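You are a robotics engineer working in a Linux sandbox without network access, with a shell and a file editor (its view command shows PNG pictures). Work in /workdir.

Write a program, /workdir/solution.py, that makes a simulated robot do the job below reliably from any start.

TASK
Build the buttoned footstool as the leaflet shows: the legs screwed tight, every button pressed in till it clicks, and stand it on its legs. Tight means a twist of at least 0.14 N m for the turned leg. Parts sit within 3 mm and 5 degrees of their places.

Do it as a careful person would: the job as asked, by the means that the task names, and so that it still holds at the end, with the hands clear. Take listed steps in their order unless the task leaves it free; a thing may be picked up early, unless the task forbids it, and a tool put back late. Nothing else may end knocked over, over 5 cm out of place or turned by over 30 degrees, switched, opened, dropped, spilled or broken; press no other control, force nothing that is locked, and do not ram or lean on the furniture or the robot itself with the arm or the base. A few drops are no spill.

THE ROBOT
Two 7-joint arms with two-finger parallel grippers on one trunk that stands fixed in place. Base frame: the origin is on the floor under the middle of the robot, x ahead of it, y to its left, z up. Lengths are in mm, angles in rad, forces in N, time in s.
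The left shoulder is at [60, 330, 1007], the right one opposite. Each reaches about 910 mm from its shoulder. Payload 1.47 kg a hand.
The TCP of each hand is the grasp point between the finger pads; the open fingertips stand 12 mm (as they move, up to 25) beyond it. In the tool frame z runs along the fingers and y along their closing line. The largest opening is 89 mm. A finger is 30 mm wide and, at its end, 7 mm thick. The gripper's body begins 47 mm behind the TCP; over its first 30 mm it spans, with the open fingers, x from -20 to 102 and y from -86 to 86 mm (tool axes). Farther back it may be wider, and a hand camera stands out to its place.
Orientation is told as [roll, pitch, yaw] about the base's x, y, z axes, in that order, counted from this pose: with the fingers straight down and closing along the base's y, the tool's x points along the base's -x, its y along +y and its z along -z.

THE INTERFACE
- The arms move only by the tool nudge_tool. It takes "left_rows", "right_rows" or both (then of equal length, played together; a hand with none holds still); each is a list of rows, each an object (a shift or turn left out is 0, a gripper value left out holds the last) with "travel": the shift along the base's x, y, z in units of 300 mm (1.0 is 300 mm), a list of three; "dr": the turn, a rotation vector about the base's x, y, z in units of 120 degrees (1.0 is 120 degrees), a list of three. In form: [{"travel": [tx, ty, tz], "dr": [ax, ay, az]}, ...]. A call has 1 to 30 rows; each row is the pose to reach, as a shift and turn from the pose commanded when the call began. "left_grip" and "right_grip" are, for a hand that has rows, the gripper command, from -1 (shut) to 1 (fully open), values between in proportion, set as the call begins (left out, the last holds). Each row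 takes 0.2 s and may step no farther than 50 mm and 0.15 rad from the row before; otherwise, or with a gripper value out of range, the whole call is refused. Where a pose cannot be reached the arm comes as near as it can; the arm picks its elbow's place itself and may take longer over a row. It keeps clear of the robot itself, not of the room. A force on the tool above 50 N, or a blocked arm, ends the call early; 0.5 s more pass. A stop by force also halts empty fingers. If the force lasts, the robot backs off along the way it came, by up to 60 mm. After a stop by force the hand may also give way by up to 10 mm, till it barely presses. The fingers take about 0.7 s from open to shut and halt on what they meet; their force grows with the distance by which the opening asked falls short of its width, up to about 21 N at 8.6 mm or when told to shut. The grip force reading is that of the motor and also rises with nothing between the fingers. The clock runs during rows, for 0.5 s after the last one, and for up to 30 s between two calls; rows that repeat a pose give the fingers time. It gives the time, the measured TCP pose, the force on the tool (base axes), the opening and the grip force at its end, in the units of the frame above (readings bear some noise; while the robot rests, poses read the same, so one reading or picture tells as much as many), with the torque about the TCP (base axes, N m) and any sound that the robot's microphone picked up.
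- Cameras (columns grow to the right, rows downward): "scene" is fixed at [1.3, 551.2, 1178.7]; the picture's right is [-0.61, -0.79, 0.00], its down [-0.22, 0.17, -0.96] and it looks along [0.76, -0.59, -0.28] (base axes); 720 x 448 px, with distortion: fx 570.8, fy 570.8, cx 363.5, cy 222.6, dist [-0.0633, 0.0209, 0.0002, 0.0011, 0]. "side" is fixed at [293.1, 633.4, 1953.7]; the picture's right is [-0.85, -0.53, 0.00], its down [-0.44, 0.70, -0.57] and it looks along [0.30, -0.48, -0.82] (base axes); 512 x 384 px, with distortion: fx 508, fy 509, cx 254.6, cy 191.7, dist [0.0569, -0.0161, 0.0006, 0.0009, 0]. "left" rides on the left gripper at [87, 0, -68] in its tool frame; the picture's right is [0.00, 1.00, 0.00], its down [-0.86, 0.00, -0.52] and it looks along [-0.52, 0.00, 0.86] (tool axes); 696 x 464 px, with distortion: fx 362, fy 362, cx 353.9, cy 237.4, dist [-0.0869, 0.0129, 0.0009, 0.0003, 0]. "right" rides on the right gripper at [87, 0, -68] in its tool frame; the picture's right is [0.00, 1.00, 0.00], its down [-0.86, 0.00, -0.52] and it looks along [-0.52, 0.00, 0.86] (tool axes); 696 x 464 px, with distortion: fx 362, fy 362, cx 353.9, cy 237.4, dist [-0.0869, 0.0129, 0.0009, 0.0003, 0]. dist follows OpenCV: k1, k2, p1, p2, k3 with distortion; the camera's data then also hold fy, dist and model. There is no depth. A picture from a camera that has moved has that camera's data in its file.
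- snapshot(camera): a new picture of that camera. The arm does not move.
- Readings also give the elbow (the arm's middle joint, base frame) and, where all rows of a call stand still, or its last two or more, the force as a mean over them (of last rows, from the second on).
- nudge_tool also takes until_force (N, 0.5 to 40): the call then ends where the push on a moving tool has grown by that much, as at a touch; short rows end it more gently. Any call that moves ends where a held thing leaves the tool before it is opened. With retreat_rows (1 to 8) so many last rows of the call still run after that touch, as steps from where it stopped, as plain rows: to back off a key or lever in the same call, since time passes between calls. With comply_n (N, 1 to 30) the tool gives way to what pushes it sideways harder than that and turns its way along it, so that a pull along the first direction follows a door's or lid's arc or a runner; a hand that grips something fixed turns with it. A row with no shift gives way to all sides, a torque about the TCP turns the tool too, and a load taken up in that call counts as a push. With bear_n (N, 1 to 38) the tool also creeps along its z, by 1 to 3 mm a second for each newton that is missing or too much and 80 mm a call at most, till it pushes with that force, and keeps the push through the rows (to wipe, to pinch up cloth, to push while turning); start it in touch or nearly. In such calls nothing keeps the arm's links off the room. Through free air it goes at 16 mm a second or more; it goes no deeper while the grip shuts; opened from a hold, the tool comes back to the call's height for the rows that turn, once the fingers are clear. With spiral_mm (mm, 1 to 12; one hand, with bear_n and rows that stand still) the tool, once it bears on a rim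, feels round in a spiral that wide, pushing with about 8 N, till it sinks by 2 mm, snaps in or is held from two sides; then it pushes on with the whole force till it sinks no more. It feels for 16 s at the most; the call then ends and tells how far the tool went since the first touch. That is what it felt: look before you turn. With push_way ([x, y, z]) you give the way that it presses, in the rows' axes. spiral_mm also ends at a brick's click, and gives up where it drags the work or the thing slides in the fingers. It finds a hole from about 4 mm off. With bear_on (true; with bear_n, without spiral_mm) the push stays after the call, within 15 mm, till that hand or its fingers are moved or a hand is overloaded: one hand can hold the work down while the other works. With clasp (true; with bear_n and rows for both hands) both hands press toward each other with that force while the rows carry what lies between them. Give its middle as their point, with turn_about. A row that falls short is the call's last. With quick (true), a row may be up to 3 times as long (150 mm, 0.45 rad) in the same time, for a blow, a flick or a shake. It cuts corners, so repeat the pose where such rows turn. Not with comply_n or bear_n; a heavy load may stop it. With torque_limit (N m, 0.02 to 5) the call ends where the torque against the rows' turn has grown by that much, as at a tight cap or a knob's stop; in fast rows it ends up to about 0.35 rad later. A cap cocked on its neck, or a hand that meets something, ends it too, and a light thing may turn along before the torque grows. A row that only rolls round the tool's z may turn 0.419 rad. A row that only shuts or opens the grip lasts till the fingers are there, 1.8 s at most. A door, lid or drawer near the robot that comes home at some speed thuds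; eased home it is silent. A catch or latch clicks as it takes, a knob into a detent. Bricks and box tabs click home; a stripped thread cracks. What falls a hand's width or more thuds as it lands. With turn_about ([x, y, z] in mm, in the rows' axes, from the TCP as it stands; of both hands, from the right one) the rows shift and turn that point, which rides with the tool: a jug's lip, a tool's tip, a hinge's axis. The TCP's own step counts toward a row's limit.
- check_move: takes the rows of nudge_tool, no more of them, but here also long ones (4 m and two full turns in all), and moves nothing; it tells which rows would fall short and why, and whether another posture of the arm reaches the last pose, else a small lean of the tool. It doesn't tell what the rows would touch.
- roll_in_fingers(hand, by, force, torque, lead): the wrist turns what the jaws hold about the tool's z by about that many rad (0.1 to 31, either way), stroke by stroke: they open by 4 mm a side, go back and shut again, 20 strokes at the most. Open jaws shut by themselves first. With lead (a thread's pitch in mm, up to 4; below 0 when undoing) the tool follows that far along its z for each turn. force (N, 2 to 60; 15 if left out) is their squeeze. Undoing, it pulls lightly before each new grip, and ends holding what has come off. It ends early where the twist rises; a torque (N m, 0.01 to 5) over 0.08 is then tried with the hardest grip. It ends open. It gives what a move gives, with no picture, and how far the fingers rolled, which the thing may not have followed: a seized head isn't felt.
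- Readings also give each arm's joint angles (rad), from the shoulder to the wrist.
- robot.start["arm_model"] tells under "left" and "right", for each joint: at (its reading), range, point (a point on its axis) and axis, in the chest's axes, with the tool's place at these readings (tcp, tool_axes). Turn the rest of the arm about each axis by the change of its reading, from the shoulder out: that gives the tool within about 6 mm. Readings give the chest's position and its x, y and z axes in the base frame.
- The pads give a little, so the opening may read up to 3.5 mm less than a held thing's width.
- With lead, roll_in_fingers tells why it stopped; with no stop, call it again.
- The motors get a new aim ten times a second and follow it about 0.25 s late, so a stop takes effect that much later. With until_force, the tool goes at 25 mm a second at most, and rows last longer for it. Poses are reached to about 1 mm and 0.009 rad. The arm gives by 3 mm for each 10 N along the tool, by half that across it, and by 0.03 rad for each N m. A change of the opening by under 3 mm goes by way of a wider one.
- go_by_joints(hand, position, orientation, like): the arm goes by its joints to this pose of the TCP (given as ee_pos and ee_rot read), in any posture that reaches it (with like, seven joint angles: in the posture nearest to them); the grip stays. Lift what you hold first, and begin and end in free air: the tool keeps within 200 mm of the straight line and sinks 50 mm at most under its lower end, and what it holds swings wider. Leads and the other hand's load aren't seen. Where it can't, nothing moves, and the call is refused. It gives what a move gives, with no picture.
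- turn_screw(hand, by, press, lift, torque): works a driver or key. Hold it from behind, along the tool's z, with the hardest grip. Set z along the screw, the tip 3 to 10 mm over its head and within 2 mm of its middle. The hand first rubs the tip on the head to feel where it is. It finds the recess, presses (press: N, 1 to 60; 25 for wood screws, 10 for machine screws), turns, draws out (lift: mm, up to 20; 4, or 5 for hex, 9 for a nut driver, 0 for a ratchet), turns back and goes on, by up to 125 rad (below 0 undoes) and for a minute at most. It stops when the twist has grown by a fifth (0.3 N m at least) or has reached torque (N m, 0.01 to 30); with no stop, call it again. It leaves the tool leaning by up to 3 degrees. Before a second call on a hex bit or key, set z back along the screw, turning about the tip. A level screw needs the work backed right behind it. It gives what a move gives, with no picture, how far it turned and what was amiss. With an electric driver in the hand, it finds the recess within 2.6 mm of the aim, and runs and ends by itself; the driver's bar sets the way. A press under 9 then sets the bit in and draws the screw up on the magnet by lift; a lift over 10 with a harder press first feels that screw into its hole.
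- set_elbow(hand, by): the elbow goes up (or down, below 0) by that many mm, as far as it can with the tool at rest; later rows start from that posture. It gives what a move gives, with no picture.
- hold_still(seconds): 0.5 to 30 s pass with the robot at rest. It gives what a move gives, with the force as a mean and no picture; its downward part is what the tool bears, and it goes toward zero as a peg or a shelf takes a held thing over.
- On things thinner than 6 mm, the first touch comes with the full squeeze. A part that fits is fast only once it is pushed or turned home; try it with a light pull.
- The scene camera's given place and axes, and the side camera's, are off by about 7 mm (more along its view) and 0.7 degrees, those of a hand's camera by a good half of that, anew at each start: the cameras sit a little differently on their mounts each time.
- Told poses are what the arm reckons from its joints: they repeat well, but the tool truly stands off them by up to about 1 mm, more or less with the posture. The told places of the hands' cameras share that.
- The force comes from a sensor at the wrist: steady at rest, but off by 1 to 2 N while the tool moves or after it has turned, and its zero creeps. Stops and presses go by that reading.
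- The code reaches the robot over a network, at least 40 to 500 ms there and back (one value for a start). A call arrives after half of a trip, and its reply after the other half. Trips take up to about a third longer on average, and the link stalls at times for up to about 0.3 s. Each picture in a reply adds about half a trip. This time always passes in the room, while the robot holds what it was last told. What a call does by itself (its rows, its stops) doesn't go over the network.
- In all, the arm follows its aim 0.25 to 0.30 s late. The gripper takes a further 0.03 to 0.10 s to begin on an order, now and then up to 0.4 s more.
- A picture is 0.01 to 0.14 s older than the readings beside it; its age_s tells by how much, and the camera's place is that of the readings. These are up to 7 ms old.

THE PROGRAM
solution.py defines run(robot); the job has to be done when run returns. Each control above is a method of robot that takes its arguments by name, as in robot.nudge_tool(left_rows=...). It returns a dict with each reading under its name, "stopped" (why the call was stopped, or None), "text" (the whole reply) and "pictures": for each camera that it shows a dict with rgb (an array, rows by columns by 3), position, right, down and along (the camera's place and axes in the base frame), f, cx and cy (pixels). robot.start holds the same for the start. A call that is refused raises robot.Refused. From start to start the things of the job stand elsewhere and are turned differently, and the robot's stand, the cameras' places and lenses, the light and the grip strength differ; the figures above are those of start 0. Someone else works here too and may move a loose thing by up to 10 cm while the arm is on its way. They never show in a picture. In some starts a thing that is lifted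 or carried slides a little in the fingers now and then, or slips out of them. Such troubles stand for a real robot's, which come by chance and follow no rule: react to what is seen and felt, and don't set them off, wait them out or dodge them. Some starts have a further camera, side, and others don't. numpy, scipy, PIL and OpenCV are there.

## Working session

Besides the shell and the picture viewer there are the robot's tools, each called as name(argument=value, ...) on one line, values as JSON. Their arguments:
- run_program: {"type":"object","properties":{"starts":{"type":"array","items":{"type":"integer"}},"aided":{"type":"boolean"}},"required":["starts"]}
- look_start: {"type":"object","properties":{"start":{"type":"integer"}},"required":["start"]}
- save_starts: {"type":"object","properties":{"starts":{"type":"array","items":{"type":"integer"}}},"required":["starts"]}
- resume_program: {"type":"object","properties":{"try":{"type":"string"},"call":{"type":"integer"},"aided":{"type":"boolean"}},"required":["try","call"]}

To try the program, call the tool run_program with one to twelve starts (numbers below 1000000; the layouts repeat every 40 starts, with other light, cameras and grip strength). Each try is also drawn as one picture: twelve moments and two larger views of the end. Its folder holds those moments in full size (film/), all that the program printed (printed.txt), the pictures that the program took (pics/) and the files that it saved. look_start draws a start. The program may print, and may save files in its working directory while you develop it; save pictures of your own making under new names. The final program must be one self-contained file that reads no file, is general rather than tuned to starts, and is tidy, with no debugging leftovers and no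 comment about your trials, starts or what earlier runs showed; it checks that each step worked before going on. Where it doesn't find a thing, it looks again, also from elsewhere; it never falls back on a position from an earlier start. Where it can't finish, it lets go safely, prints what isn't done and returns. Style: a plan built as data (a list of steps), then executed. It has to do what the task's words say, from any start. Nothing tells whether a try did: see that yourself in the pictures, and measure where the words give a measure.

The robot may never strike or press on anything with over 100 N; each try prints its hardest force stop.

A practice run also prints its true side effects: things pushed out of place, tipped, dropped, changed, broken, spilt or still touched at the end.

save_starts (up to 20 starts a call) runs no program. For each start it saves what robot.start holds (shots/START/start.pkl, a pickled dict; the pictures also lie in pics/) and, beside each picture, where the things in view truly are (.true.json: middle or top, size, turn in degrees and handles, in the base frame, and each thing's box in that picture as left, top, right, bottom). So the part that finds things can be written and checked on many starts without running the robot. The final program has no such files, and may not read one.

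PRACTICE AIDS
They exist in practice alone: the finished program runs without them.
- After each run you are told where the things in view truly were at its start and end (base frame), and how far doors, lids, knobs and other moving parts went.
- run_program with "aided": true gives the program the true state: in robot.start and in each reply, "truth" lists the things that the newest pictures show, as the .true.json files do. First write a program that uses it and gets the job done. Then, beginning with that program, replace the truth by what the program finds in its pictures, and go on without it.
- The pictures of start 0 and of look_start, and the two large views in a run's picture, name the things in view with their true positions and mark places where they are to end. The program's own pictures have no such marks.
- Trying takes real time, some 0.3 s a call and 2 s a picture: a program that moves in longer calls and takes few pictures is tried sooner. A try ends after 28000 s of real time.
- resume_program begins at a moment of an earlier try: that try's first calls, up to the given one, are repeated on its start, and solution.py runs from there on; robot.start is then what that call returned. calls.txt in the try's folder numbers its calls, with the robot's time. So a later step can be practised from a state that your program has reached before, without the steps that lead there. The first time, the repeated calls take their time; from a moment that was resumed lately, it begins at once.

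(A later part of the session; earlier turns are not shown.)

```bash
cd /workdir && cat dev/t48.py dev/x10.py dev/x5.py dev/mk.py dev/env.py
```

```text
exec(open('/workdir/dev/env.py').read())
log=lambda *a: print('     ',*a) if a[0]=='reach in' else None
Mock.travel=lambda self,h,g,*a,**k: self.aim.__setitem__(h,g)
Mock.width=lambda self,h: self.w[h] or self.ww
def case(name,p,tilt,way,racked,threaded):
    job=mockjob('040_start121',13); job.buttons=sorted(job.buttons,key=lambda b:b[1])[:racked]; job.threaded=set(threaded)
    b=Pose(job.board.world(p),turn(Z,way)@turn(Y,-tilt))@Pose(25*Z); job.stray=top_side(b); print(name,p,tilt,way); t0=time.time()
    job.rig.ww=4.2 if tilt>120 else 22.6
    ld=job.lay_down
    def lay(hand,held):
        ld(hand,held); q=job.rig.aim[hand].back(6)@held; w=heading(-q.axes[:,2]); print('      laid',job.pad.local(q.at),round(w))
        job._n=top_side(Pose(q.world(-6.5*Z),turn(Z,w)@turn(Y,-76))@Pose(6.5*Z)); job.rig.ww=22.6
    job.lay_down=lay; job.take_stock=lambda: setattr(job,'stray',job._n)
    try: job.recover(BUTTON_GRIPS,HEAD_WIDTH); print('   ->',job.taken is not None,round(time.time()-t0))
    except Trouble as e: print('   ->',e)
case('pad down',[90,-58,177],180,0,4,[2,0])
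case('pad down',[154,-117,177],180,0,1,[2,0,1,5])
case('strip down',[0,56,55],180,0,4,[2,0])
case('strip down',[5,-76,55],180,0,2,[2,0,1,5])
case('strip lie',[3,102,37],76,80,4,[2])
case('strip lie',[3,102,37],76,-100,4,[2])
case('pad lie',[131,-70,159],76,170,4,[2])
case('hole',[-10,-56,45],27,0,2,[2,0,1,5])
case('hole',[0,-46,45],27,-90,2,[2,0,1,5])
case('rim',[41,-63,148],44,110,2,[2,0,1,5])
case('near',[-21,129,22],31,170,5,[2])
case('table',[-58,-33,-5],71,190,2,[2])
def _set(job, index):
    rig = job.rig
    eyelet = job.pad.world(HOLES[index])
    lean, way = job.button_attitude(eyelet)
    job.park(LEFT)
    follow = rig.follow; got = []
    def spy(paths, *a, **k):
        if job.taken is not None: got.extend(paths[RIGHT]); return False
        return follow(paths, *a, **k)
    rig.follow = spy
    try: job.pick_button(lean)
    except Trouble:
        job.buttons.pop(); rig.follow = follow; job.let_go(); return
    rig.follow = follow
    axes = job.upright(way); sight = axes @ (job.held.world(STEM_TIP) - CAMERA)
    last = Pose(job.pad.world(PLAIN_CLOTH) + sight * 80 / sight[2] - axes @ job.held.world(STEM_TIP), axes)
    end = Pose(eyelet + 18 * Z - axes @ job.held.world(STEM_TIP), axes)
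    n = int(np.ceil(max(np.linalg.norm(last.at - got[-1].at) / 30, np.linalg.norm(got[-1].turn_to(last)) / 0.13)))
    path = got + [got[-1].toward(last, (i + 1) / n) for i in range(n)] + [last] + [last.toward(end, (i + 1) / 6) for i in range(6)] + [end] * 2
    rng = np.random.default_rng(int(job.frame.at[0] * 100) + index)
    k = int(rng.integers(4, len(path) - 2))
    rig.follow({RIGHT: path[:k]})
    job.taken = None
    try: rig.follow({RIGHT: path[k:k + 2]}, {RIGHT: 30})
    except Trouble: pass
    rig.move(RIGHT, Pose(at_height(rig.aim[RIGHT].at, 1010), rig.aim[RIGHT].axes), 38, rest=5)
    log('dropped at', k, path[k].at - job.board.at)
    rig.look(RIGHT)
    if index in (1, 4):
        job.tour(95)
        log('stock')
        for y, spin in ((-170, -20), (-60, 0), (50, 0), (160, 0)):
            rig.travel(RIGHT, Pose(job.board.world([-30, y, 135]), tool_axes(8, 0, spin)))
            rig.look(RIGHT)
        rig.shift(RIGHT, 120 * Z)
        log('near')
PLAN = [(n, _set if s is Job.set_button else s, a) for n, s, a in PLAN if s not in (Job.press_button, Job.inspect)]
_pick = Job.pick_leg
def _pick2(job, lean):
    _pick(job, lean); rig = job.rig
    rng = np.random.default_rng(int(job.frame.at[0] * 100) + len(job.filled))
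    hand = LEFT if len(job.filled) == 2 else RIGHT
    index = min(set(range(4)) - set(job.filled), key=lambda f: flat_distance(job.frame.world(SOCKETS[f]), rig.arms[hand].shoulder))
    first = rig.aim[RIGHT]; last = Pose(at_height(job.frame.world(SOCKETS[index]), first.at[2]), first.axes)
    s = rng.uniform(0.0, 0.8)
    rig.move(RIGHT, first.toward(last, s), step=25)
    rig.move(RIGHT, first.toward(last, s + 0.2), 40, step=rng.uniform(8, 25))
    raise Trouble("forced drop")
Job.pick_leg = _pick2
"""mk.py [--from RUN STEP] [--to STEP] [--extra FILE] [--final]"""
import sys,glob,pickle
a=sys.argv[1:]
s=''.join(open(f).read() for f in sorted(glob.glob('/workdir/src/*.py')))
if '--final' not in a:
    st,first,base,last=b'',0,0,None
    if '--from' in a:
        run,first=a[a.index('--from')+1],int(a[a.index('--from')+2])
        st=open(f'{run}/state_{first}.pkl','rb').read(); base=pickle.loads(st)['call']; print('resume',run,'call',base)
    if '--to' in a: last=int(a[a.index('--to')+1])
    if '--extra' in a: s+='\n\n'+open(a[a.index('--extra')+1]).read()
    s+=f'\n_STATE={st!r}\n_FIRST={first}\n_LAST={last}\n_BASE={base}\n'+open('/workdir/dev/hook.py').read()
else:
    import re
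    s=re.sub(r'(?m)^ *log\(.*\n','',s)
compile(s,'s','exec'); open('/workdir/solution.py','w').write(s)
import glob,pickle,time,sys
for _f in sorted(glob.glob('/workdir/src/*.py')): exec(compile(open(_f).read(),_f,'exec'))
np.set_printoptions(precision=2,suppress=True,linewidth=200)
log=print
def loadv(f,mount=None):
    d=pickle.load(open(f,'rb')); cam=d.get('cam') or ('left' if 'left' in f else 'right')
    v=View(d['pic'],cam,mount if mount is not None else d.get('mounts',{}).get(cam,np.zeros(6)),d.get('tints',{}).get(cam,0.2)); v.truth=d['truth']; v.read=r=d['read']; v.cam=cam
    if cam in SIDE:
        v.tool=Pose(r[cam+'_ee_pos'],Rot.from_euler('xyz',r[cam+'_ee_rot']).as_matrix()@DOWN); v.hide_fingers(v.tool,r[cam+'_width'])
    return v
_s=pickle.load(open('/workdir/shots/0/start.pkl','rb'))
ARMS={h:Arm(_s['arm_model'][h],Pose(_s['chest position'])) for h in SIDE}
def track(hand,q,path):
    A=ARMS[hand]; out=[]
    for g in path:
        for _ in range(12):
            t,j=A.forward(q); e=np.r_[g.at-t.at,200*t.turn_to(g)]
            if np.linalg.norm(e)<0.2: break
            J=np.array([ (lambda u: np.r_[u.at-t.at,200*t.turn_to(u)]/1e-4)(A.forward(q+1e-4*np.eye(7)[i])[0]) for i in range(7)]).T
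            d=J.T@np.linalg.solve(J@J.T+25*np.eye(6),e); q=q+d*min(1,0.2/np.abs(d).max())
        out.append((q,j,np.linalg.norm(e)))
    return out
def crop(v,pts,zoom=4,pad=15,size=None,gain=1.0):
    pts=np.reshape(pts,(-1,2)); c=(pts.min(0)+pts.max(0))/2; r=size or int((pts.max(0)-pts.min(0)).max()/2+pad)
    M=np.array([[zoom,0,zoom*(r-c[0])],[0,zoom,zoom*(r-c[1])]],float)
    im=cv2.warpAffine(np.clip(v.rgb[...,::-1]*gain,0,255).astype(np.uint8),M,(2*r*zoom,2*r*zoom),flags=cv2.INTER_CUBIC)
    for p in pts: cv2.circle(im,tuple(np.round(M@np.r_[p,1]).astype(int)),1,(0,255,255),-1)
    return im
def _un(v):
    if isinstance(v, tuple) and len(v) == 3 and isinstance(v[0], str) and v[0] == 'POSE': return Pose(v[1], v[2])
    if isinstance(v, dict): return {k: _un(x) for k, x in v.items()}
    if isinstance(v, (list, tuple)): return type(v)(_un(x) for x in v)
    return v
def state(run,i): return _un(pickle.load(open(f'runs/{run}/state_{i}.pkl','rb')))
def before(run,key):
    out=[]
    for l in open(f'runs/{run}/log.txt'):
        if ' snap ' in l and l[0].isdigit(): last=f'runs/{run}/v{int(l.split()[0]):03d}.pkl'
        if l.startswith('   # '+key): out.append(last)
    return out
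def true(v,name): return [np.array(x['centre']) for x in v.truth if name in x['name']]
def tourviews(run,k=0):
    last=before(run,'stock')[k]; fs=sorted(glob.glob(f'runs/{run}/v*.pkl')); i=fs.index(last); return [loadv(f) for f in fs[i-9:i+1]]
class Mock(Rig):
    def __init__(self):
        self.arms=ARMS; self.aim={h:Pose(REST[h],tool_axes(0,0,SIDE[h]*150)) for h in SIDE}; self.w=dict.fromkeys(SIDE,50)
    def pose(self,h): return self.aim[h]
    def width(self,h): return max(self.w[h],26)
    def holds(self,h): return self.w[h]==0
    def travel(self,h,g,swivel=0,stride=2,cocked=False):
        q=self.arms[h].posture(g,swivel,cocked)
        if q is None: raise Trouble('reach')
        if np.linalg.norm(g.at-REST[h])>5: print('      travel',h,g.at.round(),q)
        self.aim[h]=g
    def follow(self,paths,widths=None,**k):
        for h,p in paths.items():
            self.aim[h]=p[-1]
            if widths and widths.get(h) is not None: self.w[h]=widths[h]
def mockjob(run,step):
    job=Job.__new__(Job); job.__dict__.update(state(run,step)['job']); job.rig=Mock(); s1=state(run,1)['job']
    if 'room' in job.__dict__: job.bounds=job.__dict__.pop('room')
    job.fixtures=[(job.board + -9 * Z, 999, 999), (job.board @ Pose(142 * X), 170, 355),(job.board + 30 * Z, 15, 195), (Pose(np.mean(s1['legs'], axis=0), job.board.axes), 68, 63),*[(s1['pad'] @ Pose([x, 0, -PAD_THICKNESS]), 8, 60) for x in (70, -70)]]
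    job.rack=list(s1["legs"]); job.__dict__.setdefault("threaded",set(job.fastened)); job.fastened=set(job.fastened); job.balked=[]; job.__dict__.setdefault('stray',None)
    return job
```

```bash
cd /workdir && cat src/a_base.py src/b_rig.py src/d_room.py src/f_plan.py
```

```text
"""Builds the buttoned footstool: legs, turning it over, pad, buttons.

Lengths are in mm and angles in degrees, unless a name says otherwise.
"""
import re
from contextlib import suppress

import cv2
import numpy as np
from scipy.ndimage import gaussian_filter, gaussian_filter1d
from scipy.optimize import least_squares
from scipy.spatial import cKDTree
from scipy.spatial.transform import Rotation as Rot

LEFT, RIGHT = "left", "right"
SIDE = {LEFT: 1, RIGHT: -1}
X, Y, Z = np.eye(3)


class Trouble(Exception):
    """A step did not work out."""


class Refusal(Trouble):
    """The robot refused a call, and nothing moved."""


class Shortfall(Trouble):
    """An arm came only near to a pose."""


# ---------------------------------------------------------------- geometry

def unit(vector):
    return np.asarray(vector, float) / np.linalg.norm(vector)


def across(axis):
    """Two unit columns at right angles to an axis and to each other."""
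    first = unit(np.cross(axis, np.eye(3)[np.abs(axis).argmin()]))
    return np.c_[first, np.cross(axis, first)]


def turn(axis, angle):
    return Rot.from_rotvec(unit(axis) * np.radians(angle)).as_matrix()


def heading(vector):
    return np.degrees(np.arctan2(vector[1], vector[0]))


def wrap(angle, period=360):
    return (angle + period / 2) % period - period / 2


def flat_distance(a, b):
    return np.linalg.norm(np.subtract(a, b)[..., :2], axis=-1)


def at_height(point, height):
    return np.array([point[0], point[1], height], float)


class Pose:
    """A place and three axes (the columns of a rotation)."""

    def __init__(self, at, axes=np.eye(3)):
        self.at = np.array(at, float)
        self.axes = np.array(axes, float)

    def __matmul__(self, other):
        return Pose(self.world(other.at), self.axes @ other.axes)

    def __add__(self, shift):
        return Pose(self.at + shift, self.axes)

    def inverse(self):
        return Pose(-self.at @ self.axes, self.axes.T)

    def world(self, points):
        return np.asarray(points, float) @ self.axes.T + self.at

    def local(self, points):
        return (np.asarray(points, float) - self.at) @ self.axes

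    def back(self, distance):
        return self + -distance * self.axes[:, 2]

    def swung(self, point, axis, angle):
        rotation = turn(axis, angle)
        return Pose(point + rotation @ (self.at - point), rotation @ self.axes)

    def dipped(self, angle):
        return self.swung(self.at, np.cross(Z, self.axes[:, 2]), angle)

    def turn_to(self, other):
        return Rot.from_matrix(other.axes @ self.axes.T).as_rotvec()

    def toward(self, other, share):
        return Pose(self.at + share * (other.at - self.at),
                    Rot.from_rotvec(share * self.turn_to(other)).as_matrix() @ self.axes)


# ---------------------------------------------------------------- the robot

DOWN = np.diag([-1.0, 1.0, -1.0])
OPEN = 89.0
SHUT = 0.0
CAMERA = np.array([87, 0, -68])  # in the tool's axes
WRIST = 247.0  # behind the TCP
STRETCH = 730.0  # from the shoulder to the wrist
WALL_RAIL = (-435, 1125)  # y and z of the rail along the wall beside the right elbow
TUCK = {LEFT: 0.0, RIGHT: -0.6}  # swivel (rad) that keeps a low elbow away from it


def tool_axes(lean, way, spin=180):
    """Fingers leaning from straight down toward a heading; with spin 180 the camera is on top."""
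    return turn(Z, way) @ turn(Y, -lean) @ turn(Z, spin) @ DOWN


def tip_length(width):
    """How far the fingertips stand beyond the TCP at an opening."""
    return np.interp(width, [0, 25, 50, 70, OPEN], [25, 24.3, 21.5, 17.5, 12])


def poke(point, axes):
    """The tool's pose when the lowest edge of its shut, leaning fingers is at a point."""
    return Pose(point - axes @ [-14 * np.sign(axes[2, 0]), 0, tip_length(SHUT)], axes)


class Arm:
    """One arm's kinematics, used to choose postures with the elbow upright."""

    def __init__(self, model, chest):
        self.zero = np.array(model["at"])
        self.low, self.high = np.array(model["range"]).T + [[0.08], [-0.08]]
        self.low[3] = 0.45
        self.points = chest.world(model["point"])
        self.ways = np.array(model["axis"]) @ chest.axes.T
        self.tool = chest @ Pose(model["tcp"], np.array(model["tool_axes"]).T)
        self.shoulder = self.points[0]

    def forward(self, angles):
        """The tool's pose and a point of each joint."""
        link, joints = Pose(np.zeros(3)), []
        for point, rotation in zip(self.points, Rot.from_rotvec(self.ways * (angles - self.zero)[:, None]).as_matrix()):
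            joints.append(link.world(point))
            link = link @ Pose(point - rotation @ point, rotation)
        return link @ self.tool, np.array(joints)

    def posture(self, goal, swivel=0.0, cocked=False):
        """Joint angles for a pose, or None: the third joint near a swivel (rad), the wrist bent down unless cocked."""
        def miss(angles, weight):
            tool = self.forward(angles)[0]
            return np.r_[tool.at - goal.at, 200 * tool.turn_to(goal), weight * (angles[2] - swivel)]

        if np.linalg.norm(goal.back(WRIST).at - self.shoulder) > STRETCH:
            return None
        guesses = [[0.4, 0.5, swivel, *((2.3, 0, -0.5) if cocked else (1.3, 0, 1.0)), roll] for roll in (0, -2, 2)]
        for weight in (60, 3):
            for index, guess in enumerate(guesses):
                fit = least_squares(miss, guess, bounds=(self.low, self.high), args=(weight,),
                                    xtol=1e-4, ftol=1e-4, max_nfev=40)
                if np.linalg.norm(fit.fun[:6]) < 1 and abs(fit.x[2] - swivel) < 0.45 and abs(fit.fun[6]) < 6:
                    return fit.x
                guesses[index] = fit.x
        return None


class Rig:
    """The robot's calls, in terms of poses in the base frame."""

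    def __init__(self, robot):
        self.robot = robot
        self.reply = robot.start
        chest = Pose(robot.start["chest position"], np.array(robot.start["chest axes"]).T)
        self.arms = {hand: Arm(robot.start["arm_model"][hand], chest) for hand in SIDE}
        self.aim = {hand: self.pose(hand) for hand in SIDE}
        self.mounts = {hand: np.zeros(6) for hand in SIDE}
        self.tints = dict.fromkeys(SIDE, 0.2)
        self.clicked = False

    def call(self, name, **arguments):
        try:
            reply = getattr(self.robot, name)(**arguments)
        except self.robot.Refused as refusal:
            raise Refusal(f"{name} was refused: {refusal}") from refusal
        if "left_ee_pos" in reply:
            self.reply = reply
        self.clicked |= bool(re.search("heard:.*(snap|click)", reply["text"]))
        return reply

    def pose(self, hand):
        return Pose(self.reply[hand + "_ee_pos"], Rot.from_euler("xyz", self.reply[hand + "_ee_rot"]).as_matrix() @ DOWN)

    def width(self, hand):
        return self.reply[hand + "_width"]

    def holds(self, hand):
        return self.reply[hand + "_grip_force"] > 5 and self.width(hand) > 2

    def bearing(self, hand, point):
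        return heading(point - self.arms[hand].shoulder)

    def reaches(self, hand, *poses):
        return all(self.arms[hand].posture(pose) is not None for pose in poses)

    def clears_wall(self, hand, pose):
        angles = self.arms[hand].posture(pose, TUCK[hand])
        return angles is not None and np.linalg.norm(self.arms[hand].forward(angles)[1][3, 1:] - WALL_RAIL) > 160

    def look(self, hand):
        view = View(self.call("snapshot", camera=hand)["pictures"][hand], hand, self.mounts[hand], self.tints[hand])
        view.hide_fingers(self.pose(hand), self.width(hand))
        return view

    def hop(self, hand, goal, angles):
        reply = self.call("go_by_joints", hand=hand, position=goal.at.tolist(), like=angles.tolist(),
                          orientation=Rot.from_matrix(goal.axes @ DOWN).as_euler("xyz").tolist())
        self.aim[hand] = self.pose(hand) if reply["stopped"] else goal
        if reply["stopped"]:
            raise Trouble(reply["stopped"])

    def travel(self, hand, goal, swivel=0.0, stride=2.0, cocked=False):
        """Goes through free air by the joints, so that the elbow ends where it is meant to; if refused, in shorter hops."""
        arm, first = self.arms[hand], self.reply[hand + "_joint angles"]
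        last = arm.posture(goal, swivel, cocked)
        if last is None:
            raise Trouble(f"the {hand} hand cannot reach {goal.at.round()}")
        lowest = min(goal.at[2], self.pose(hand).at[2])
        try:
            for angles in np.linspace(first, last, 2 + int(np.abs(last - first).max() / stride))[1:-1]:
                pose = arm.forward(angles)[0]
                self.hop(hand, pose + max(lowest - pose.at[2], 0) * Z, angles)
            self.hop(hand, goal, last)
        except Refusal:
            if stride < 0.6:
                raise
            self.travel(hand, goal, swivel, stride / 2, cocked)

    def follow(self, paths, widths=None, **options):
        """Plays a list of poses for each hand. Tells whether one of the asked-for stops ended it."""
        for first in range(0, len(next(iter(paths.values()))), 30):
            arguments = dict(options)
            for hand, path in paths.items():
                aim = self.aim[hand]
                arguments[hand + "_rows"] = [{"travel": ((pose.at - aim.at) / 300).tolist(),
                                              "dr": (aim.turn_to(pose) / np.radians(120)).tolist()}
                                             for pose in path[first:first + 30]]
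                if widths and widths.get(hand) is not None:
                    arguments[hand + "_grip"] = float(np.clip(2 * widths[hand] / OPEN - 1, -1, 1))
            reply = self.call("nudge_tool", **arguments)
            short = "out of reach" in reply["text"]
            for hand, path in paths.items():
                lost = reply["stopped"] or short or "bear_n" in options
                self.aim[hand] = self.pose(hand) if lost else path[first:first + 30][-1]
            if reply["stopped"] and "as was asked" in reply["stopped"]:
                return True
            if reply["stopped"]:
                raise Trouble(reply["stopped"])
            if short:
                raise Shortfall("a pose was out of reach")
        return False

    def move_both(self, goals, width=None, step=40.0, rest=0, **options):
        """Straight moves to a pose for each hand."""
        rows = 1
        for hand, goal in goals.items():
            aim = self.aim[hand]
            rows = max(rows, int(np.ceil(max(np.linalg.norm(goal.at - aim.at) / step,
                                             np.linalg.norm(aim.turn_to(goal)) / 0.13))))
        shares = np.minimum(np.arange(1, rows + rest + 1) / rows, 1)
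        paths = {hand: [self.aim[hand].toward(goal, share) for share in shares] for hand, goal in goals.items()}
        return self.follow(paths, dict.fromkeys(goals, width), **options)

    def move(self, hand, goal, width=None, **options):
        return self.move_both({hand: goal}, width, **options)

    def shift(self, hand, by, width=None, **options):
        return self.move(hand, self.aim[hand] + by, width, **options)

    def withdraw(self, hand, back, height):
        """Goes back along the fingers, then up and a little toward the shoulder, as far as the arm can."""
        with suppress(Shortfall):
            self.move(hand, self.aim[hand].back(back), step=15)
        with suppress(Shortfall):
            at = self.aim[hand].at
            self.shift(hand, max(height - at[2], 0) * turn(Z, self.bearing(hand, at)) @ [-0.2, 0, 1], step=20)

    def grip(self, hands, width, rest=2):
        hands = [hands] if isinstance(hands, str) else hands
        self.move_both({hand: self.aim[hand] for hand in hands}, width, rest=rest)


# ---------------------------------------------------------------- room for the fingers

class Room:
    """What stands on the table, as blocks: each the pose of its top, its half length and its half width."""

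    def __init__(self, blocks):
        self.blocks = blocks

    def clearance(self, points):
        """How far each point is from the nearest block; below zero it is inside."""
        gaps = np.full(np.shape(points)[:-1], np.inf)
        for top, half_length, half_width in self.blocks:
            x, y, z = np.moveaxis(top.local(points), -1, 0)
            gaps = np.minimum(gaps, np.maximum(np.maximum(np.abs(x) - half_length, np.abs(y) - half_width), z))
        return gaps

    def play(self, tools, width):
        """For each pose of a gripper, how far it is from the nearest block."""
        tip = tip_length(width)
        finger = [(0, tip - 37), (0, tip), (7, tip), (7, tip - 7), (14, tip - 9), (16, tip - 37), (24, tip - 42), (50, -45)]
        lines = [[(x, side * (width / 2 + y), z) for y, z in finger] for x in (-15, 0, 15) for side in (1, -1)]
        lines += [[(x, y, z) for x, z in ((-50, -260), (-38, -115), (-25, -47), (25, -47), (38, -115), (50, -260))]
                  for y in (-53, -26, 26, 53)]
        lines += [[(x, y, z) for x, z in ((-55, -260), (-55, -80), (-25, -47), (102, -47), (102, -90))] for y in (-18, 18)]
        hull = np.vstack([np.linspace(a, b, 2 + int(np.linalg.norm(np.subtract(a, b)) / (4 if b[2] > -30 else 14)))[1:]
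                          for line in lines for a, b in zip(line, line[1:])])
        return self.clearance(np.reshape([tool.world(hull) for tool in tools], (-1, len(hull), 3))).min(1)


def frame_blocks(frame):
    if frame.axes[2, 2] < 0.7:
        top = at_height(frame.at, frame.world(STOOL_CORNERS)[:, 2].max())
        return [(Pose(top, turn(Z, heading(frame.axes[:, 0]))), HALF_LENGTH, HALF_WIDTH)]
    return ([(frame @ Pose(-DECK_DEPTH * Z), HALF_LENGTH, HALF_WIDTH)]
            + [(frame @ Pose(side * (HALF_LENGTH - RAIL / 2) * X), RAIL / 2, HALF_WIDTH) for side in (1, -1)]
            + [(frame @ Pose(side * (HALF_WIDTH - RAIL / 2) * Y), HALF_LENGTH, RAIL / 2) for side in (1, -1)]
            + [(frame @ Pose(socket), 20, 20) for socket in SOCKETS])


def side_grip(height, lean, way, spin, reach):
    """A tool pose in a round part's own axes, with which the fingertips reach so far past its axis."""
    axes = tool_axes(lean, way, spin)
    slant = axes[:, 0] @ turn(Z, way) @ X
    depth = (reach - abs(slant) * (15 - 10 * abs(slant))) / np.sin(np.radians(lean))
    return Pose(height * Z + axes @ [-10 * slant, 0, depth - tip_length(KNOB)], axes)


def grips_round(part, height, leans, reaches, spins=(180, 0)):
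    return [part @ side_grip(height, lean, way, spin, reach)
            for reach in reaches for lean in leans for spin in spins for way in range(0, 360, 12)]


def top_side(part):
    """The same round part, with its own x axis turned downward."""
    side = unit(np.cross(Z + 1e-6 * X, part.axes[:, 2]))
    return Pose(part.at, np.c_[np.cross(side, part.axes[:, 2]), side, part.axes[:, 2]])


def find_stray_leg(views, board, room):
    """The pose of a leg that is neither in the rack nor in its place, or None."""
    grid = np.stack([level_grid(board, height, 5) for height in range(8, 100, 5)])
    hits, looks = np.zeros(grid.shape[:3]), np.zeros(grid.shape[:3])
    for view in views:
        dark_wood, seen = view.dark_wood(), view.clear(view.project(grid))
        hits += seen * np.array([view.sample(dark_wood, level) for level in grid])
        looks += seen
    solid = hits > 0.85 * np.maximum(looks, 3)
    solid[solid] = room.clearance(grid[solid]) > 4
    density = gaussian_filter(solid.astype(float), 1.5)

    def fit(guess, reach):
        return LEG.fit(views, guess, reach * np.eye(3), 0.025 * reach * guess.axes.T[:2], pivot=BELLY * Z, reach=reach)

    fits = []
    for place in list(peaks(grid, density, 0.45, 70))[:3]:
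        points = grid[(density > 0.4) & (np.linalg.norm(grid - place, axis=-1) < 70)]
        axis = np.linalg.svd(points - points.mean(0), full_matrices=False)[2][0]
        for way in (sign * unit(axis * [1, 1, rise]) for sign in (1, -1) for rise in (1, 0.3)):
            fits += [fit(Pose(points.mean(0) - middle * way, np.c_[across(way), way]), 8) for middle in (22, 36)]
    fits = [fit(leg, 4) for leg, _ in sorted(fits, key=lambda one: -one[1])[:3] if room.clearance(leg.world(BELLY * Z)) > 6]
    leg, share = max(fits, key=lambda one: one[1], default=(None, 0))
    log('stray', leg and leg.world(37.5 * Z), leg and leg.axes[:, 2], share)
    return top_side(leg) if share > 0.7 else None


def head_likeness(view, grid):
    """For each point of a grid, how much a picture shows a greyish spot there with an edge all round it."""
    pixels, scale = view.project(grid), view.focal[0] / np.linalg.norm(grid - view.origin, axis=-1, keepdims=True)
    slopes = np.array(np.gradient(cv2.GaussianBlur(view.log, (0, 0), 1.5), axis=(1, 0)))
    slack = np.ones((1 + 2 * int(2 * min(scale.max(), 5)),) * 2, np.uint8)
    score = (view.clear(pixels) & (np.abs(view.sample(view.redness(), grid) + 0.14) < 0.11)).astype(np.float32)
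    for way in (turn(Z, angle)[:2, 0].astype(np.float32) for angle in range(0, 180, 45)):
        along, athwart = (contrast(np.tensordot(one, slopes, 1)) for one in (way, way[::-1] * np.float32([1, -1])))
        edge = cv2.dilate(np.clip((along - athwart) / 0.05, 0.01, 1), slack) ** 0.25
        for reach in (10, -10):
            score *= cv2.remap(edge, (pixels + reach * scale * way).astype(np.float32), None, cv2.INTER_NEAREST)
    return score


def stem_ways(views, head, room):
    """The two ways from a button's head in which the pictures most show a thin rod."""
    ways = np.vstack([turned([(np.cos(tilt), np.sin(tilt))])[0] for tilt in np.linspace(0, np.pi, 40)])
    points = head + ways[:, None] * np.arange(18, 42, 3)[:, None]
    marks = 0
    for view in views:
        aside = np.cross(points - view.origin, ways[:, None])
        aside *= 4.5 / np.linalg.norm(aside, axis=-1, keepdims=True)
        smooth = cv2.GaussianBlur(view.log, (0, 0), 1.5)
        left, middle, right = (view.sample(smooth, points + side * aside) for side in (1, 0, -1))
        rod = np.minimum(contrast(middle - left), contrast(middle - right)) - contrast(left - right) / 2
        marks += np.clip(rod, 0, 0.15) * view.clear(view.project(points))
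    merit = np.sqrt(marks * (room.clearance(points) > -3)).sum(1)
    return ways[merit.argmax()], ways[(merit * (ways @ ways[merit.argmax()] < 0.8)).argmax()]


def find_stray_button(views, board, room, heights):
    """The pose of a fallen button whose head is at one of some heights above the board, or None."""
    grid = np.stack([level_grid(board, height, 4)[48:, 25:-25] for height in heights])
    flat = grid.reshape(-1, *grid.shape[2:])
    looks = np.maximum(sum(view.clear(view.project(flat)) for view in views), 4)
    score = gaussian_filter((sum(head_likeness(view, flat) for view in views) / looks).reshape(grid.shape[:3]), 0.6)

    def fit(head, way, reach):
        guess = Pose(head - 5 * way, np.c_[across(-way), -way])
        return BUTTON.fit(views, guess, reach * np.eye(3), 0.1 * across(way).T, -5 * Z, reach)

    fits = []
    for head in list(peaks(grid, score * (room.clearance(grid) > 1), 0.05, 25))[:4]:
        ways = [Z]
        for reach in (4, 3):
            button, share = max((fit(head, way, reach) for way in [*ways, *stem_ways(views, head, room)]), key=lambda one: one[1])
            head, ways = button.world(-5 * Z), [-button.axes[:, 2]]
        fits.append((button, share * (room.clearance(head) > 2)))
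    log('buttons', fits and [(one[0].world(-25 * Z), one[0].axes[2, 2], one[1]) for one in fits])
    button, share = max(fits, key=lambda one: one[1], default=(None, 0))
    return top_side(button) if share > 0.7 else None


# ---------------------------------------------------------------- the plan

ATTEMPTS = 5
BUTTON_ORDER = {"middle left": 2, "middle": 0, "middle right": 1,
                "far left": 5, "far right": 3, "near left": 6, "near right": 4}

PLAN = [
    ("find the parts", Job.survey, ()),
    ("set the first leg in", Job.set_leg, (RIGHT,)),
    ("screw the first leg tight", Job.screw_leg, (RIGHT,)),
    ("slide the frame a quarter round", Job.turn_frame, (1,)),
    ("set the second leg in", Job.set_leg, (RIGHT,)),
    ("screw the second leg tight", Job.screw_leg, (RIGHT,)),
    ("slide the frame another quarter round", Job.turn_frame, (2,)),
    ("set the third leg in", Job.set_leg, (LEFT,)),
    ("screw the third leg tight", Job.screw_leg, (LEFT,)),
    ("set the fourth leg in", Job.set_leg, (RIGHT,)),
    ("screw the fourth leg tight", Job.screw_leg, (RIGHT,)),
    ("stand the stool on its legs", Job.turn_over, ()),
    ("lay the pad in", Job.fit_pad, ()),
    *[(f"{verb} the {place} button in", step, (index,)) for place, index in BUTTON_ORDER.items()
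      for verb, step in (("set", Job.set_button), ("press", Job.press_button))],
    ("look the stool over", Job.inspect, ()),
]


def carry_out(job, name, step, arguments):
    """Does one step, after trouble with a fresh look at everything. Tells whether it worked."""
    for attempt in range(ATTEMPTS):
        try:
            if attempt:
                job.let_go(keep=True)
                job.take_stock()
            step(job, *arguments)
            return True
        except Trouble as trouble:
            print(f"Trouble with '{name}': {trouble}")
    return False


def run(robot):
    job = Job(robot)
    steps = list(PLAN)
    while steps and carry_out(job, *steps[0]):
        steps.pop(0)
    if not steps:
        print("The footstool is built and stands on its legs.")
        return
    try:
        job.let_go()
    except Trouble as trouble:
        print(f"Trouble with letting go: {trouble}")
    print("Not done: " + "; ".join(name for name, *_ in steps))
```

```bash
cd /workdir && sed -n 1,470p src/e_job.py
```

```text
# ---------------------------------------------------------------- the job

TIGHT = 0.25  # N m
PITCH = 1.25
FINGER_ROOM = 25  # beside a rail
HOOK = 38  # the slope of the finger that goes under the pad
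STEEP = 52  # the pad's slope at which that finger can slide deeper
REST = {LEFT: (470, 380, 1060), RIGHT: (470, -270, 1060)}
OTHER = {LEFT: RIGHT, RIGHT: LEFT}

# Places and attitudes (lean, way, spin) from which the left hand sees all parts; the right hand mirrors them.
TOUR = [((600, 90, 970), (0, 0, 20)), ((660, 0, 960), (12, -30, 120)), ((650, 30, 960), (25, -15, 195)),
        ((680, 210, 990), (25, 0, 180)), ((700, 160, 960), (15, -20, 290))]
LOW_TOUR = [((535, 165, 920), (8, 0, 20)), ((535, 55, 920), (8, 0, 10))]

# Grips on a fallen part, as the opening and the arguments of grips_round. With the first, the part can be set in.
LEG_GRIPS = [(35, FOOT, [24, 48], [14, 11]), (40, BELLY, [80, 95, 60, 112], [10, 7]), (32, FOOT, [80, 95, 60, 112], [8])]
BUTTON_GRIPS = [(33, -HEAD_GRIP, [30, 36], [9, 8], [0]), (31, -HEAD_GRIP, [76, 60, 92, 45], [8, 6]), (18, -33, [129, 110], [9])]


def search_pattern(spacing):
    """Level offsets: a spot itself, twice, then a ring about it."""
    return [0 * X] * 2 + [turn(Z, angle) @ X * spacing for angle in range(0, 360, 60)]


def between(stages, count):
    """So many rows of numbers from each stage to the next."""
    return [row for pair in zip(stages, stages[1:]) for row in np.linspace(*pair, count + 1)[1:]]


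def sloped(toe, way, slope):
    """The pose of the pad when it slopes down toward its toe."""
    axes = turn(Z, way) @ turn(Y, slope)
    return Pose(toe - axes @ TOE, axes)


def under(heel, way, slope, width, overlap):
    """The tool's pose when its sloping lower finger reaches some way under the pad's heel."""
    axes = tool_axes(90 - slope, way, 270)
    return Pose(heel - axes @ [0, -width / 2, tip_length(width) - overlap], axes)


class Job:
    """What is known of the parts, and the steps that put them together. Each step can be begun anew."""

    def __init__(self, robot):
        self.rig = Rig(robot)
        self.board = None  # the kit's board: its origin under the middle button, y along their row
        self.bounds = None  # the near, right and left bounds of the free room on the board
        self.fixtures = []  # the table, the board and its racks, as blocks
        self.frame = None
        self.pad = None
        self.pad_place = None
        self.rack = []  # the legs' places in their rack
        self.legs = []
        self.stray = None  # the pose of a leg or button that has fallen
        self.balked = []  # tool poses on the way to which the fingers met something
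        self.buttons = []
        self.taken = None  # the right hand's pose where it took the leg or button that it holds
        self.held = None  # the pose of that part in the hand
        self.hinge = None  # the tool's axis about which it leans from that part
        self.surveys = 0
        self.quarters = 0
        self.filled = []
        self.strokes = 0
        self.padded = False
        self.threaded = set()  # the eyelets that have a button
        self.fastened = set()

    # ---- looking

    def park(self, hand):
        rest = Pose(REST[hand], tool_axes(0, 0, SIDE[hand] * 150))
        if np.linalg.norm(self.rig.aim[hand].at - rest.at) > 5:
            self.rig.travel(hand, rest)

    def tour(self, stations, rise=0):
        """Pictures of the work place, by one hand after the other."""
        views = []
        for hand in (RIGHT, LEFT):
            side = SIDE[hand]
            self.park(OTHER[hand])
            for (x, y, z), (lean, way, spin) in stations:
                self.rig.travel(hand, Pose([x, side * y, z + rise], tool_axes(lean, side * way, side * spin)))
                views.append(self.rig.look(hand))
        self.park(LEFT)
        return views

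    def viewpoints(self, hand, point):
        """Pictures of a place, each from somewhere else."""
        way = self.rig.bearing(hand, point)
        for lean, swing, distance in ((30, 0, 175), (35, 20, 230), (30, -20, 200)):
            axes = tool_axes(lean, way + SIDE[hand] * swing)
            stand = Pose(point - axes @ [-35, 0, distance], axes)
            if self.rig.reaches(hand, stand):
                self.rig.travel(hand, stand)
                yield self.rig.look(hand)

    def see_frame(self, views):
        frame = find_frame(views, self.frame, self.board.at[2])
        if frame is None:
            raise Trouble("the frame was not found")
        self.frame = frame

    def see_pad(self, views):
        """Finds the pad and, if it is over the stool, the stool too."""
        for view in views:
            pad = find_pad([view], self.pad, self.board.at[2])
            if pad is not None:
                self.pad = pad
                if self.pad_is_up():
                    self.frame = find_stool(view, self.frame, pad)
                return
        raise Trouble("the pad was not found")

    def pad_is_up(self):
        return self.pad.at[2] > self.board.at[2] + LEG_LENGTH + THICKNESS

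    def rail_toward(self, way):
        """The middle of the upturned frame's rail that faces most nearly a given way."""
        middles = self.frame.world(np.r_[np.eye(3)[:2], -np.eye(3)[:2]] * [HALF_LENGTH - RAIL / 2, HALF_WIDTH - RAIL / 2, 0])
        return max(middles, key=lambda middle: unit(middle - self.frame.at) @ way)

    def feel_height(self, point):
        rig = self.rig
        over = Pose(point + tip_length(SHUT) * Z, tool_axes(0, 0))
        rig.travel(LEFT, over + 120 * Z)
        rig.move(LEFT, over + 9 * Z, SHUT, rest=2)
        if not rig.shift(LEFT, -18 * Z, step=1, until_force=3):
            raise Trouble("the fingers did not meet the frame")
        height = rig.pose(LEFT).at[2] - tip_length(SHUT) + 0.8
        log('felt', height, point[2])
        rig.move(LEFT, over + 120 * Z, OPEN)
        return height

    def survey(self):
        """Finds the parts, the free room between them, and how the hand cameras sit."""
        rig = self.rig
        self.surveys += 1
        views = self.tour(TOUR, 30 * (self.surveys - 1))
        self.frame = calibrate(views)[0]
        frame, rig.mounts, rig.tints = calibrate(views, self.feel_height(self.rail_toward(-X)))
        self.frame = same_way(frame, Pose(Z, turn(Z, -90)))
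        for view in views:
            view.remount(rig.mounts[view.hand])
            view.tint = rig.tints[view.hand]
        floor = frame + -THICKNESS * Z
        self.legs, self.buttons = find_legs(views, floor), find_buttons(views, floor)
        self.pad = find_pad(views[::-1], Pose(Z), floor.at[2])
        if len(self.legs) < len(SOCKETS) or len(self.buttons) < len(HOLES) or self.pad is None:
            raise Trouble("not all parts were found")
        self.rack, self.pad_place = list(self.legs), same_way(self.pad, Pose(Z))
        row = sorted(self.buttons, key=lambda button: button[1])
        self.board = Pose(at_height(np.mean(row, axis=0), floor.at[2]), turn(Z, heading(row[-1] - row[0]) - 90))
        self.bounds = (24, self.board.local(self.legs)[:, 1].max() + 33, self.board.local(self.pad.at)[1] - 89)
        self.fixtures = [(self.board + -9 * Z, 999, 999), (self.board @ Pose(142 * X), 170, 355),
                         (self.board + 30 * Z, 15, 195), (Pose(np.mean(self.legs, axis=0), self.board.axes), 68, 63),
                         *[(self.pad @ Pose([x, 0, -PAD_THICKNESS]), 8, 60) for x in (70, -70)]]

    def room(self, with_pad=True):
        tops = [(leg + LEG_LENGTH * Z, 17) for leg in self.legs]
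        tops += [(foot, 17) for foot in self.frame.world(SOCKETS[self.filled] + LEG_LENGTH * Z)]
        tops += [(button, 11) for button in self.buttons]
        tops += [(self.pad.world(HOLES[index] + HEAD_HEIGHT * Z), 11) for index in self.threaded if with_pad]
        return Room(self.fixtures + frame_blocks(self.frame) + [(Pose(top), radius, radius) for top, radius in tops]
                    + [(self.pad, PAD_LENGTH / 2, PAD_WIDTH / 2)] * with_pad)

    def settled(self, pose, corners, lift):
        """The nearest pose that keeps the corners in the free room, the lowest of them just above the board."""
        near, right, left = self.bounds
        points = self.board.local(pose.world(corners))
        low, high = points.min(0), points.max(0)
        return pose + self.board.axes @ [max(near - low[0], 0), max(right - low[1], 0) + min(left - high[1], 0),
                                         lift - low[2]]

    # ---- after trouble

    def let_go(self, keep=False):
        """Sets down what the hands hold and draws them clear; a leg or button may be kept for another go."""
        rig = self.rig
        rig.aim = {hand: rig.pose(hand) for hand in SIDE}
        if not rig.holds(RIGHT):
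            self.taken = None
        if self.taken is not None:
            rig.withdraw(RIGHT, 0, REST[RIGHT][2] - 20)
            if keep:
                return
            rig.travel(RIGHT, self.taken + 180 * Z)
            self.taken = None
        holding = [hand for hand in SIDE if rig.holds(hand)]
        if holding:
            rig.move_both({hand: rig.aim[hand] + -180 * Z for hand in holding}, step=6, until_force=3)
        for hand in SIDE:
            if rig.aim[hand].at[2] < REST[hand][2] - 20:
                rig.grip(hand, max(rig.width(hand) + 14, 38))
                rig.withdraw(hand, 45, REST[hand][2] - 40)

    def take_stock(self):
        """Looks at everything anew, and slides the upturned frame back if it is out of its place."""
        if self.board is None:
            return
        views = self.tour(TOUR, 95)
        floor = self.board.at[2]
        self.pad = find_pad(views, self.pad, floor) or self.pad
        if self.padded:
            self.level_pad()
        elif not self.pad_is_up():
            frame = find_frame(views, self.frame, floor)
            if frame is None and len(self.filled) == len(SOCKETS):
                frame = find_frame_on_side(views, self.frame, floor)
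            self.frame = frame or self.frame
        self.buttons += [top for top in find_buttons(views, self.board) if abs(self.board.local(top)[0]) < 10
                         and all(flat_distance(top, known) > HEAD_WIDTH for known in self.buttons)]
        self.legs = [leg for leg in find_legs(views, self.board) if flat_distance(self.rack, leg).min() < 4]
        if self.taken is None and len(self.legs) + len(self.filled) < len(SOCKETS):
            self.stray = find_stray_leg(views, self.board, self.room())
        if self.padded:
            self.count_buttons(views)
        log('stock', self.frame.at, self.frame.axes[:, 2], self.pad.at, len(self.legs), len(self.buttons))
        if self.frame.axes[2, 2] > 0.7 and self.stray is None:
            self.turn_frame(self.quarters)

    def count_buttons(self, views):
        """Sees which eyelets have a button. One that is missing is looked for on the stool, then beside it."""
        self.threaded = self.fastened | set(self.head_offsets(views, range(len(HOLES))))
        if self.taken is None and len(self.buttons) + len(self.threaded) < len(HOLES):
            self.stray = find_stray_button(views, self.board, self.room(), range(132, 196, 4))
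            if self.stray is None:
                views = views + self.tour(LOW_TOUR)
                for view in views:
                    view.hide(np.vstack([self.frame.world(FRAME_CORNERS), self.pad.world(PAD_CORNERS)]))
                self.stray = find_stray_button(views, self.board, self.room(), range(-8, 80, 4))

    # ---- a leg or button that has fallen

    def aloft(self, hand, tool):
        """A pose above another, clear of all parts and with the wrist a little nearer to the shoulder."""
        lifted = Pose(at_height(tool.back(55).at, max(self.frame.at[2] + 165, tool.at[2] + 140)), tool.axes)
        return lifted.swung(lifted.at, turn(Z, self.rig.bearing(hand, tool.at)) @ Y, -10)

    def reach_in(self, hands, tools, width, touch=None):
        """Brings a hand to the roomiest and steepest of some poses, the earlier the better. Tells which hand, if any."""
        rig = self.rig
        tools = [tool for tool in tools if tool.axes[2, 2] < -0.6 and abs(tool.back(WRIST).at[1]) < 380
                 and all(np.linalg.norm(tool.back(55).at - other.back(55).at) > 12 for other in self.balked)]
        plays = self.room().play(tools, width)
        merits = [min(play, 3) - 3 * tool.axes[2, 2] - 3 * abs(tool.axes[2, 1]) - 2 * rank / len(tools)
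                  for rank, (tool, play) in enumerate(zip(tools, plays))]
        for tool in (tools[rank] for rank in np.argsort(merits)[::-1] if plays[rank] > 0.5):
            for hand in hands:
                if rig.reaches(hand, tool.back(55), self.aloft(hand, tool)) and rig.clears_wall(hand, tool + 5 * X):
                    log('reach in', hand, tool.at, tool.axes[:, 2], width, self.room().play([tool], width))
                    self.park(OTHER[hand])
                    rig.travel(hand, self.aloft(hand, tool), TUCK[hand])
                    rig.move(hand, tool.back(55), None if rig.holds(hand) else width, step=20)
                    if rig.move(hand, tool.back(-6 if touch else 0), step=3, until_force=touch or 8) and not touch:
                        self.balked.append(tool)
                        raise Trouble("the fingers met something on their way")
                    return hand
        return None

    def draw_out(self, hand):
        tool = self.rig.aim[hand]
        self.rig.move(hand, tool + 25 * Z if self.rig.holds(hand) else tool.back(55), step=8)
        self.rig.move(hand, self.aloft(hand, tool), step=25)

    def leg_beds(self):
        """Poses in which a leg can lie inside the frame: those where the right hand can get at its foot, and all."""
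        room = self.room()
        spots = sorted(self.frame.world([[x, y, 16 - DECK_DEPTH] for x in range(-60, 61, 15) for y in range(-45, 46, 15)]),
                       key=lambda spot: flat_distance(spot, self.rig.arms[RIGHT].shoulder))
        legs = [top_side(Pose(spot, turn(Z, way) @ turn(Y, -93.5)) @ Pose(-BELLY * Z))
                for way in (60, 45, 75, -15, 0, 95, -45) for spot in spots]
        legs = [leg for leg in legs if room.clearance(leg.world([[0, y, z] for y in (12, -12) for z in (-STUD, FOOT)])).min() > 12]
        plays = room.play([leg @ side_grip(FOOT, 48, 0, 0, 5) for leg in legs], 36)
        return [leg for leg, play in zip(legs, plays) if play > 6], legs

    def button_beds(self):
        """Poses in which a button can lie on the pad, between the eyelets: pointing away from the right arm, and others."""
        def leeway(button):
            points = self.pad.local(button.world([[0, y, -HEAD_GRIP] for y in (-22, 0, 22)] + [STEM_TIP]))
            return min(flat_distance(points[:, None], HOLES).min(), ([PAD_LENGTH, PAD_WIDTH] - 2 * np.abs(points[1::2, :2])).min() / 2)

        spots = self.pad.world([[x, y, HEAD_WIDTH / 2] for x in range(-90, 91, 10) for y in range(-60, 21, 10)])
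        return [[max((Pose(spot, turn(Z, way) @ turn(Y, -88)) for spot in spots), key=leeway) for way in ways]
                for ways in ((45, 20, 70, 0, 90, 105, -20), (130, -50, 160, -90, -130, 180))]

    def lay_down(self, hand, held):
        """Puts a fallen part down where it is easier to take."""
        for beds in self.button_beds() if self.padded else self.leg_beds():
            tools = [bed @ Pose(0 * Z, turn(Z, roll)) @ held.inverse() for bed in beds for roll in range(0, 360, 12)]
            if self.reach_in([hand], tools, self.rig.width(hand) + 4, touch=2):
                self.rig.grip(hand, self.rig.width(hand) + 9)
                return
        raise Trouble("no place was found to lay the part down")

    def drag_leg(self, leg):
        """Two fingertips press on the fallen leg and draw it to where there is more room. Tells whether they could."""
        room = self.room()
        spine = leg.world(np.linspace(-5 * Z, FOOT * Z, 12))
        ways = [sign * unit(at_height(axis, 0)) for axis in leg.axes.T[1:] for sign in (1, -1)]
        for shift in (distance * way for distance in range(25, 200, 10) for way in ways):
            if (room.clearance(np.linspace(spine, spine + shift, 20)).min() > 9
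                    and room.play(grips_round(leg + shift, BELLY, [90], [8]), 50).max() > 3):
                hand = self.reach_in([RIGHT, LEFT], grips_round(leg, BELLY, [90, 75, 105], [-14]), 12, touch=3)
                if hand:
                    log('drag', shift)
                    self.rig.shift(hand, shift, step=4, until_force=8)
                    self.rig.shift(hand, 150 * Z - 30 * X, step=20)
                    return True
        return False

    def recover(self, grips, width):
        """Takes the fallen part, ready to be set in. Where it lies too awkwardly, it is moved first or left for later."""
        rig = self.rig
        for _ in range(5):
            part, self.stray = self.stray, None
            if part is None:
                return
            for rank, (opening, *grip) in enumerate(grips):
                hand = self.reach_in([RIGHT, LEFT] if rank else [RIGHT], grips_round(part, *grip), opening)
                if hand:
                    break
            if rank == 0:
                self.take(part, width)
                self.draw_out(RIGHT)
                return
            if hand:
                rig.grip(hand, SHUT)
                if not rig.holds(hand):
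                    raise Trouble("the fingers missed the fallen part")
                held = rig.pose(hand).inverse() @ part
                self.draw_out(hand)
                self.lay_down(hand, held)
                self.draw_out(hand)
            elif self.padded or not self.drag_leg(part):
                return
            self.take_stock()

    # ---- legs

    def pick_leg(self, lean):
        """Draws the next leg from the rack."""
        rig = self.rig
        self.legs.sort(key=lambda leg: self.board.local(leg) @ [0.3, 1, 0])
        base = self.legs[-1]
        axes = tool_axes(lean, rig.bearing(RIGHT, base))
        rig.travel(RIGHT, Pose(base + 165 * Z, axes).back(6), TUCK[RIGHT])
        rig.move(RIGHT, Pose(base + 120 * Z, axes).back(6), 50, rest=1)
        leg, share = LEG.fit([rig.look(RIGHT)], Pose(base), np.diag([3, 3, 0.3]))
        if share < 0.5:
            raise Trouble("the leg is not where it was")
        rig.move(RIGHT, Pose(leg.at + 75 * Z, axes).back(6), step=20)
        self.take(leg, KNOB)
        self.legs.pop()
        rig.follow({RIGHT: [rig.aim[RIGHT] + rise * Z for rise in (6, 12, 18, 30, 45, 63)]})

    def take(self, part, width):
        rig = self.rig
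        rig.grip(RIGHT, SHUT)
        if abs(rig.width(RIGHT) - width) > 4:
            raise Trouble("the fingers missed the part")
        self.taken = rig.pose(RIGHT)
        self.held = self.taken.inverse() @ part
        self.hinge = np.sign(self.held.axes[0, 2]) * Y

    def upright(self, way):
        """The tool's axes when the held part is upright and the fingers lean a given way."""
        axes = self.held.axes.T
        return turn(Z, way - heading(np.cross(Z, axes @ self.hinge))) @ axes

    def see_held_leg(self, index):
        """Looks at the held leg and its socket with both hands."""
        rig = self.rig
        own, side, tool = rig.look(RIGHT), rig.look(LEFT), rig.pose(RIGHT)
        side.hide_fingers(tool, rig.width(RIGHT))
        frames = [find_frame([view], self.frame, self.board.at[2]) for view in (own, side)]
        self.frame = frames[0] or frames[1] or self.frame
        socket = (frames[1] or self.frame).world(SOCKETS[index])
        pixel = side.disc(socket, self.frame.axes, 7.5, 6)
        if pixel is not None:
            socket = side.on_plane(pixel[None], socket)[0]
        elif not any(frames):
            raise Trouble("the socket was not found")
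        log('side off', self.frame.world(SOCKETS[index]) - socket, pixel)
        side.origin += self.frame.world(SOCKETS[index]) - socket
        self.held = tool.inverse() @ find_held_leg(side, own, tool @ self.held, tool)

    def set_leg(self, hand):
        """Stands a leg in the free socket nearest to a hand."""
        rig = self.rig
        index = min(set(range(len(SOCKETS))) - set(self.filled),
                    key=lambda free: flat_distance(self.frame.world(SOCKETS[free]), rig.arms[hand].shoulder))
        socket = self.frame.world(SOCKETS[index])
        way = rig.bearing(RIGHT, socket)

        def stud_at(offset):
            axes = self.upright(way)
            return Pose(self.frame.world(SOCKETS[index]) + offset - axes @ self.held.world(-STUD * Z), axes)

        if self.taken is None and self.stray is None and not self.legs:
            self.take_stock()
        self.recover(LEG_GRIPS, KNOB)
        if self.taken is not None:
            way -= 40
            self.park(LEFT)
            rig.travel(RIGHT, stud_at(110 * Z), TUCK[RIGHT])
        elif not self.legs:
            raise Trouble("no further leg could be taken up")
        watches = [Pose(socket + 55 * Z, tool_axes(32, way - side, 0)) @ Pose([35, 0, -225]) for side in (85, 70, 55, 40)]
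        rig.travel(LEFT, next((watch for watch in watches if rig.reaches(LEFT, watch)), watches[-1]))
        if self.taken is None:
            self.pick_leg(np.interp(flat_distance(socket, rig.arms[RIGHT].shoulder), [660, 730], [15, 24]))
        for offset in search_pattern(1.4):
            rig.move(RIGHT, stud_at(30 * Z), step=25, rest=1)
            self.see_held_leg(index)
            if flat_distance(socket, self.frame.world(SOCKETS[index])) > 15:
                raise Trouble("the frame is not where it was")
            if np.linalg.norm(stud_at(30 * Z).at - rig.aim[RIGHT].at) > 5:
                rig.move(RIGHT, stud_at(30 * Z), step=10, rest=1)
                self.see_held_leg(index)
            rig.move(RIGHT, stud_at(offset + 5 * Z), step=15)
            rig.shift(RIGHT, -14 * Z, step=2, until_force=2.5)
            depth = -self.frame.local((rig.pose(RIGHT) @ self.held).world(-STUD * Z))[2]
            log('peck', offset, (rig.pose(RIGHT) @ self.held).world(-STUD * Z) - self.frame.world(SOCKETS[index]))
            if depth > 6:
                break
        else:
            raise Trouble("the stud did not find its socket")
        rig.grip(RIGHT, 46)
        self.taken, self.strokes = None, 4
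        rig.shift(RIGHT, 70 * Z, step=25)
        self.see_leg(hand, index)
        self.filled.append(index)

    def see_leg(self, hand, index):
        """The pose of the leg in a socket."""
        socket, gap = self.frame.world(SOCKETS[index]), self.strokes * PITCH
        self.park(OTHER[hand])
        self.rig.travel(hand, Pose(socket + 137 * Z, tool_axes(8, self.rig.bearing(hand, socket))), TUCK[hand])
        view = self.rig.look(hand)
        self.frame = find_frame([view], self.frame, self.board.at[2]) or self.frame
        leg, share = LEG.fit([view], self.frame @ Pose(SOCKETS[index] + gap * Z), np.diag([0.5, 0.5, 4]),
                             [0.006 * gap * X, 0.006 * gap * Y])
        log('leg', self.frame.local(leg.at), leg.axes[:, 2], share)
        if share < 0.5 or flat_distance(leg.at, socket) > 15:
            raise Trouble("the leg does not stand where it should")
        return leg

    def screw_leg(self, hand):
        """Spins the last leg down with long, light strokes, then tightens it."""
        rig = self.rig
        socket = at_height(self.see_leg(hand, self.filled[-1]).at, self.frame.at[2])
        way = rig.bearing(hand, socket)
        middle = Pose(socket + 84 * Z, tool_axes(0, way))
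        rig.move(hand, middle + 30 * Z, 42)
        rig.move(hand, middle, step=15)
        spare = np.degrees(rig.reply[hand + "_joint angles"][6])
        stroke = [middle.swung(middle.at, Z, angle + spare) for angle in np.linspace(160, -160, 15)]
        wind_up = [middle.swung(middle.at, Z, angle) for angle in np.linspace(0, 160 + spare, 10)[1:]]
        while self.strokes:
            self.strokes -= 1
            rig.follow({hand: wind_up})
            rig.grip(hand, KNOB - 4, rest=1)
            rig.follow({hand: stroke[1:]})
            rig.grip(hand, 38, rest=0)
            wind_up = stroke[-2::-1]
            if not self.strokes:
                rig.follow({hand: wind_up[:9]})
        reply = rig.call("roll_in_fingers", hand=hand, by=20, force=15, torque=TIGHT, lead=PITCH)
```

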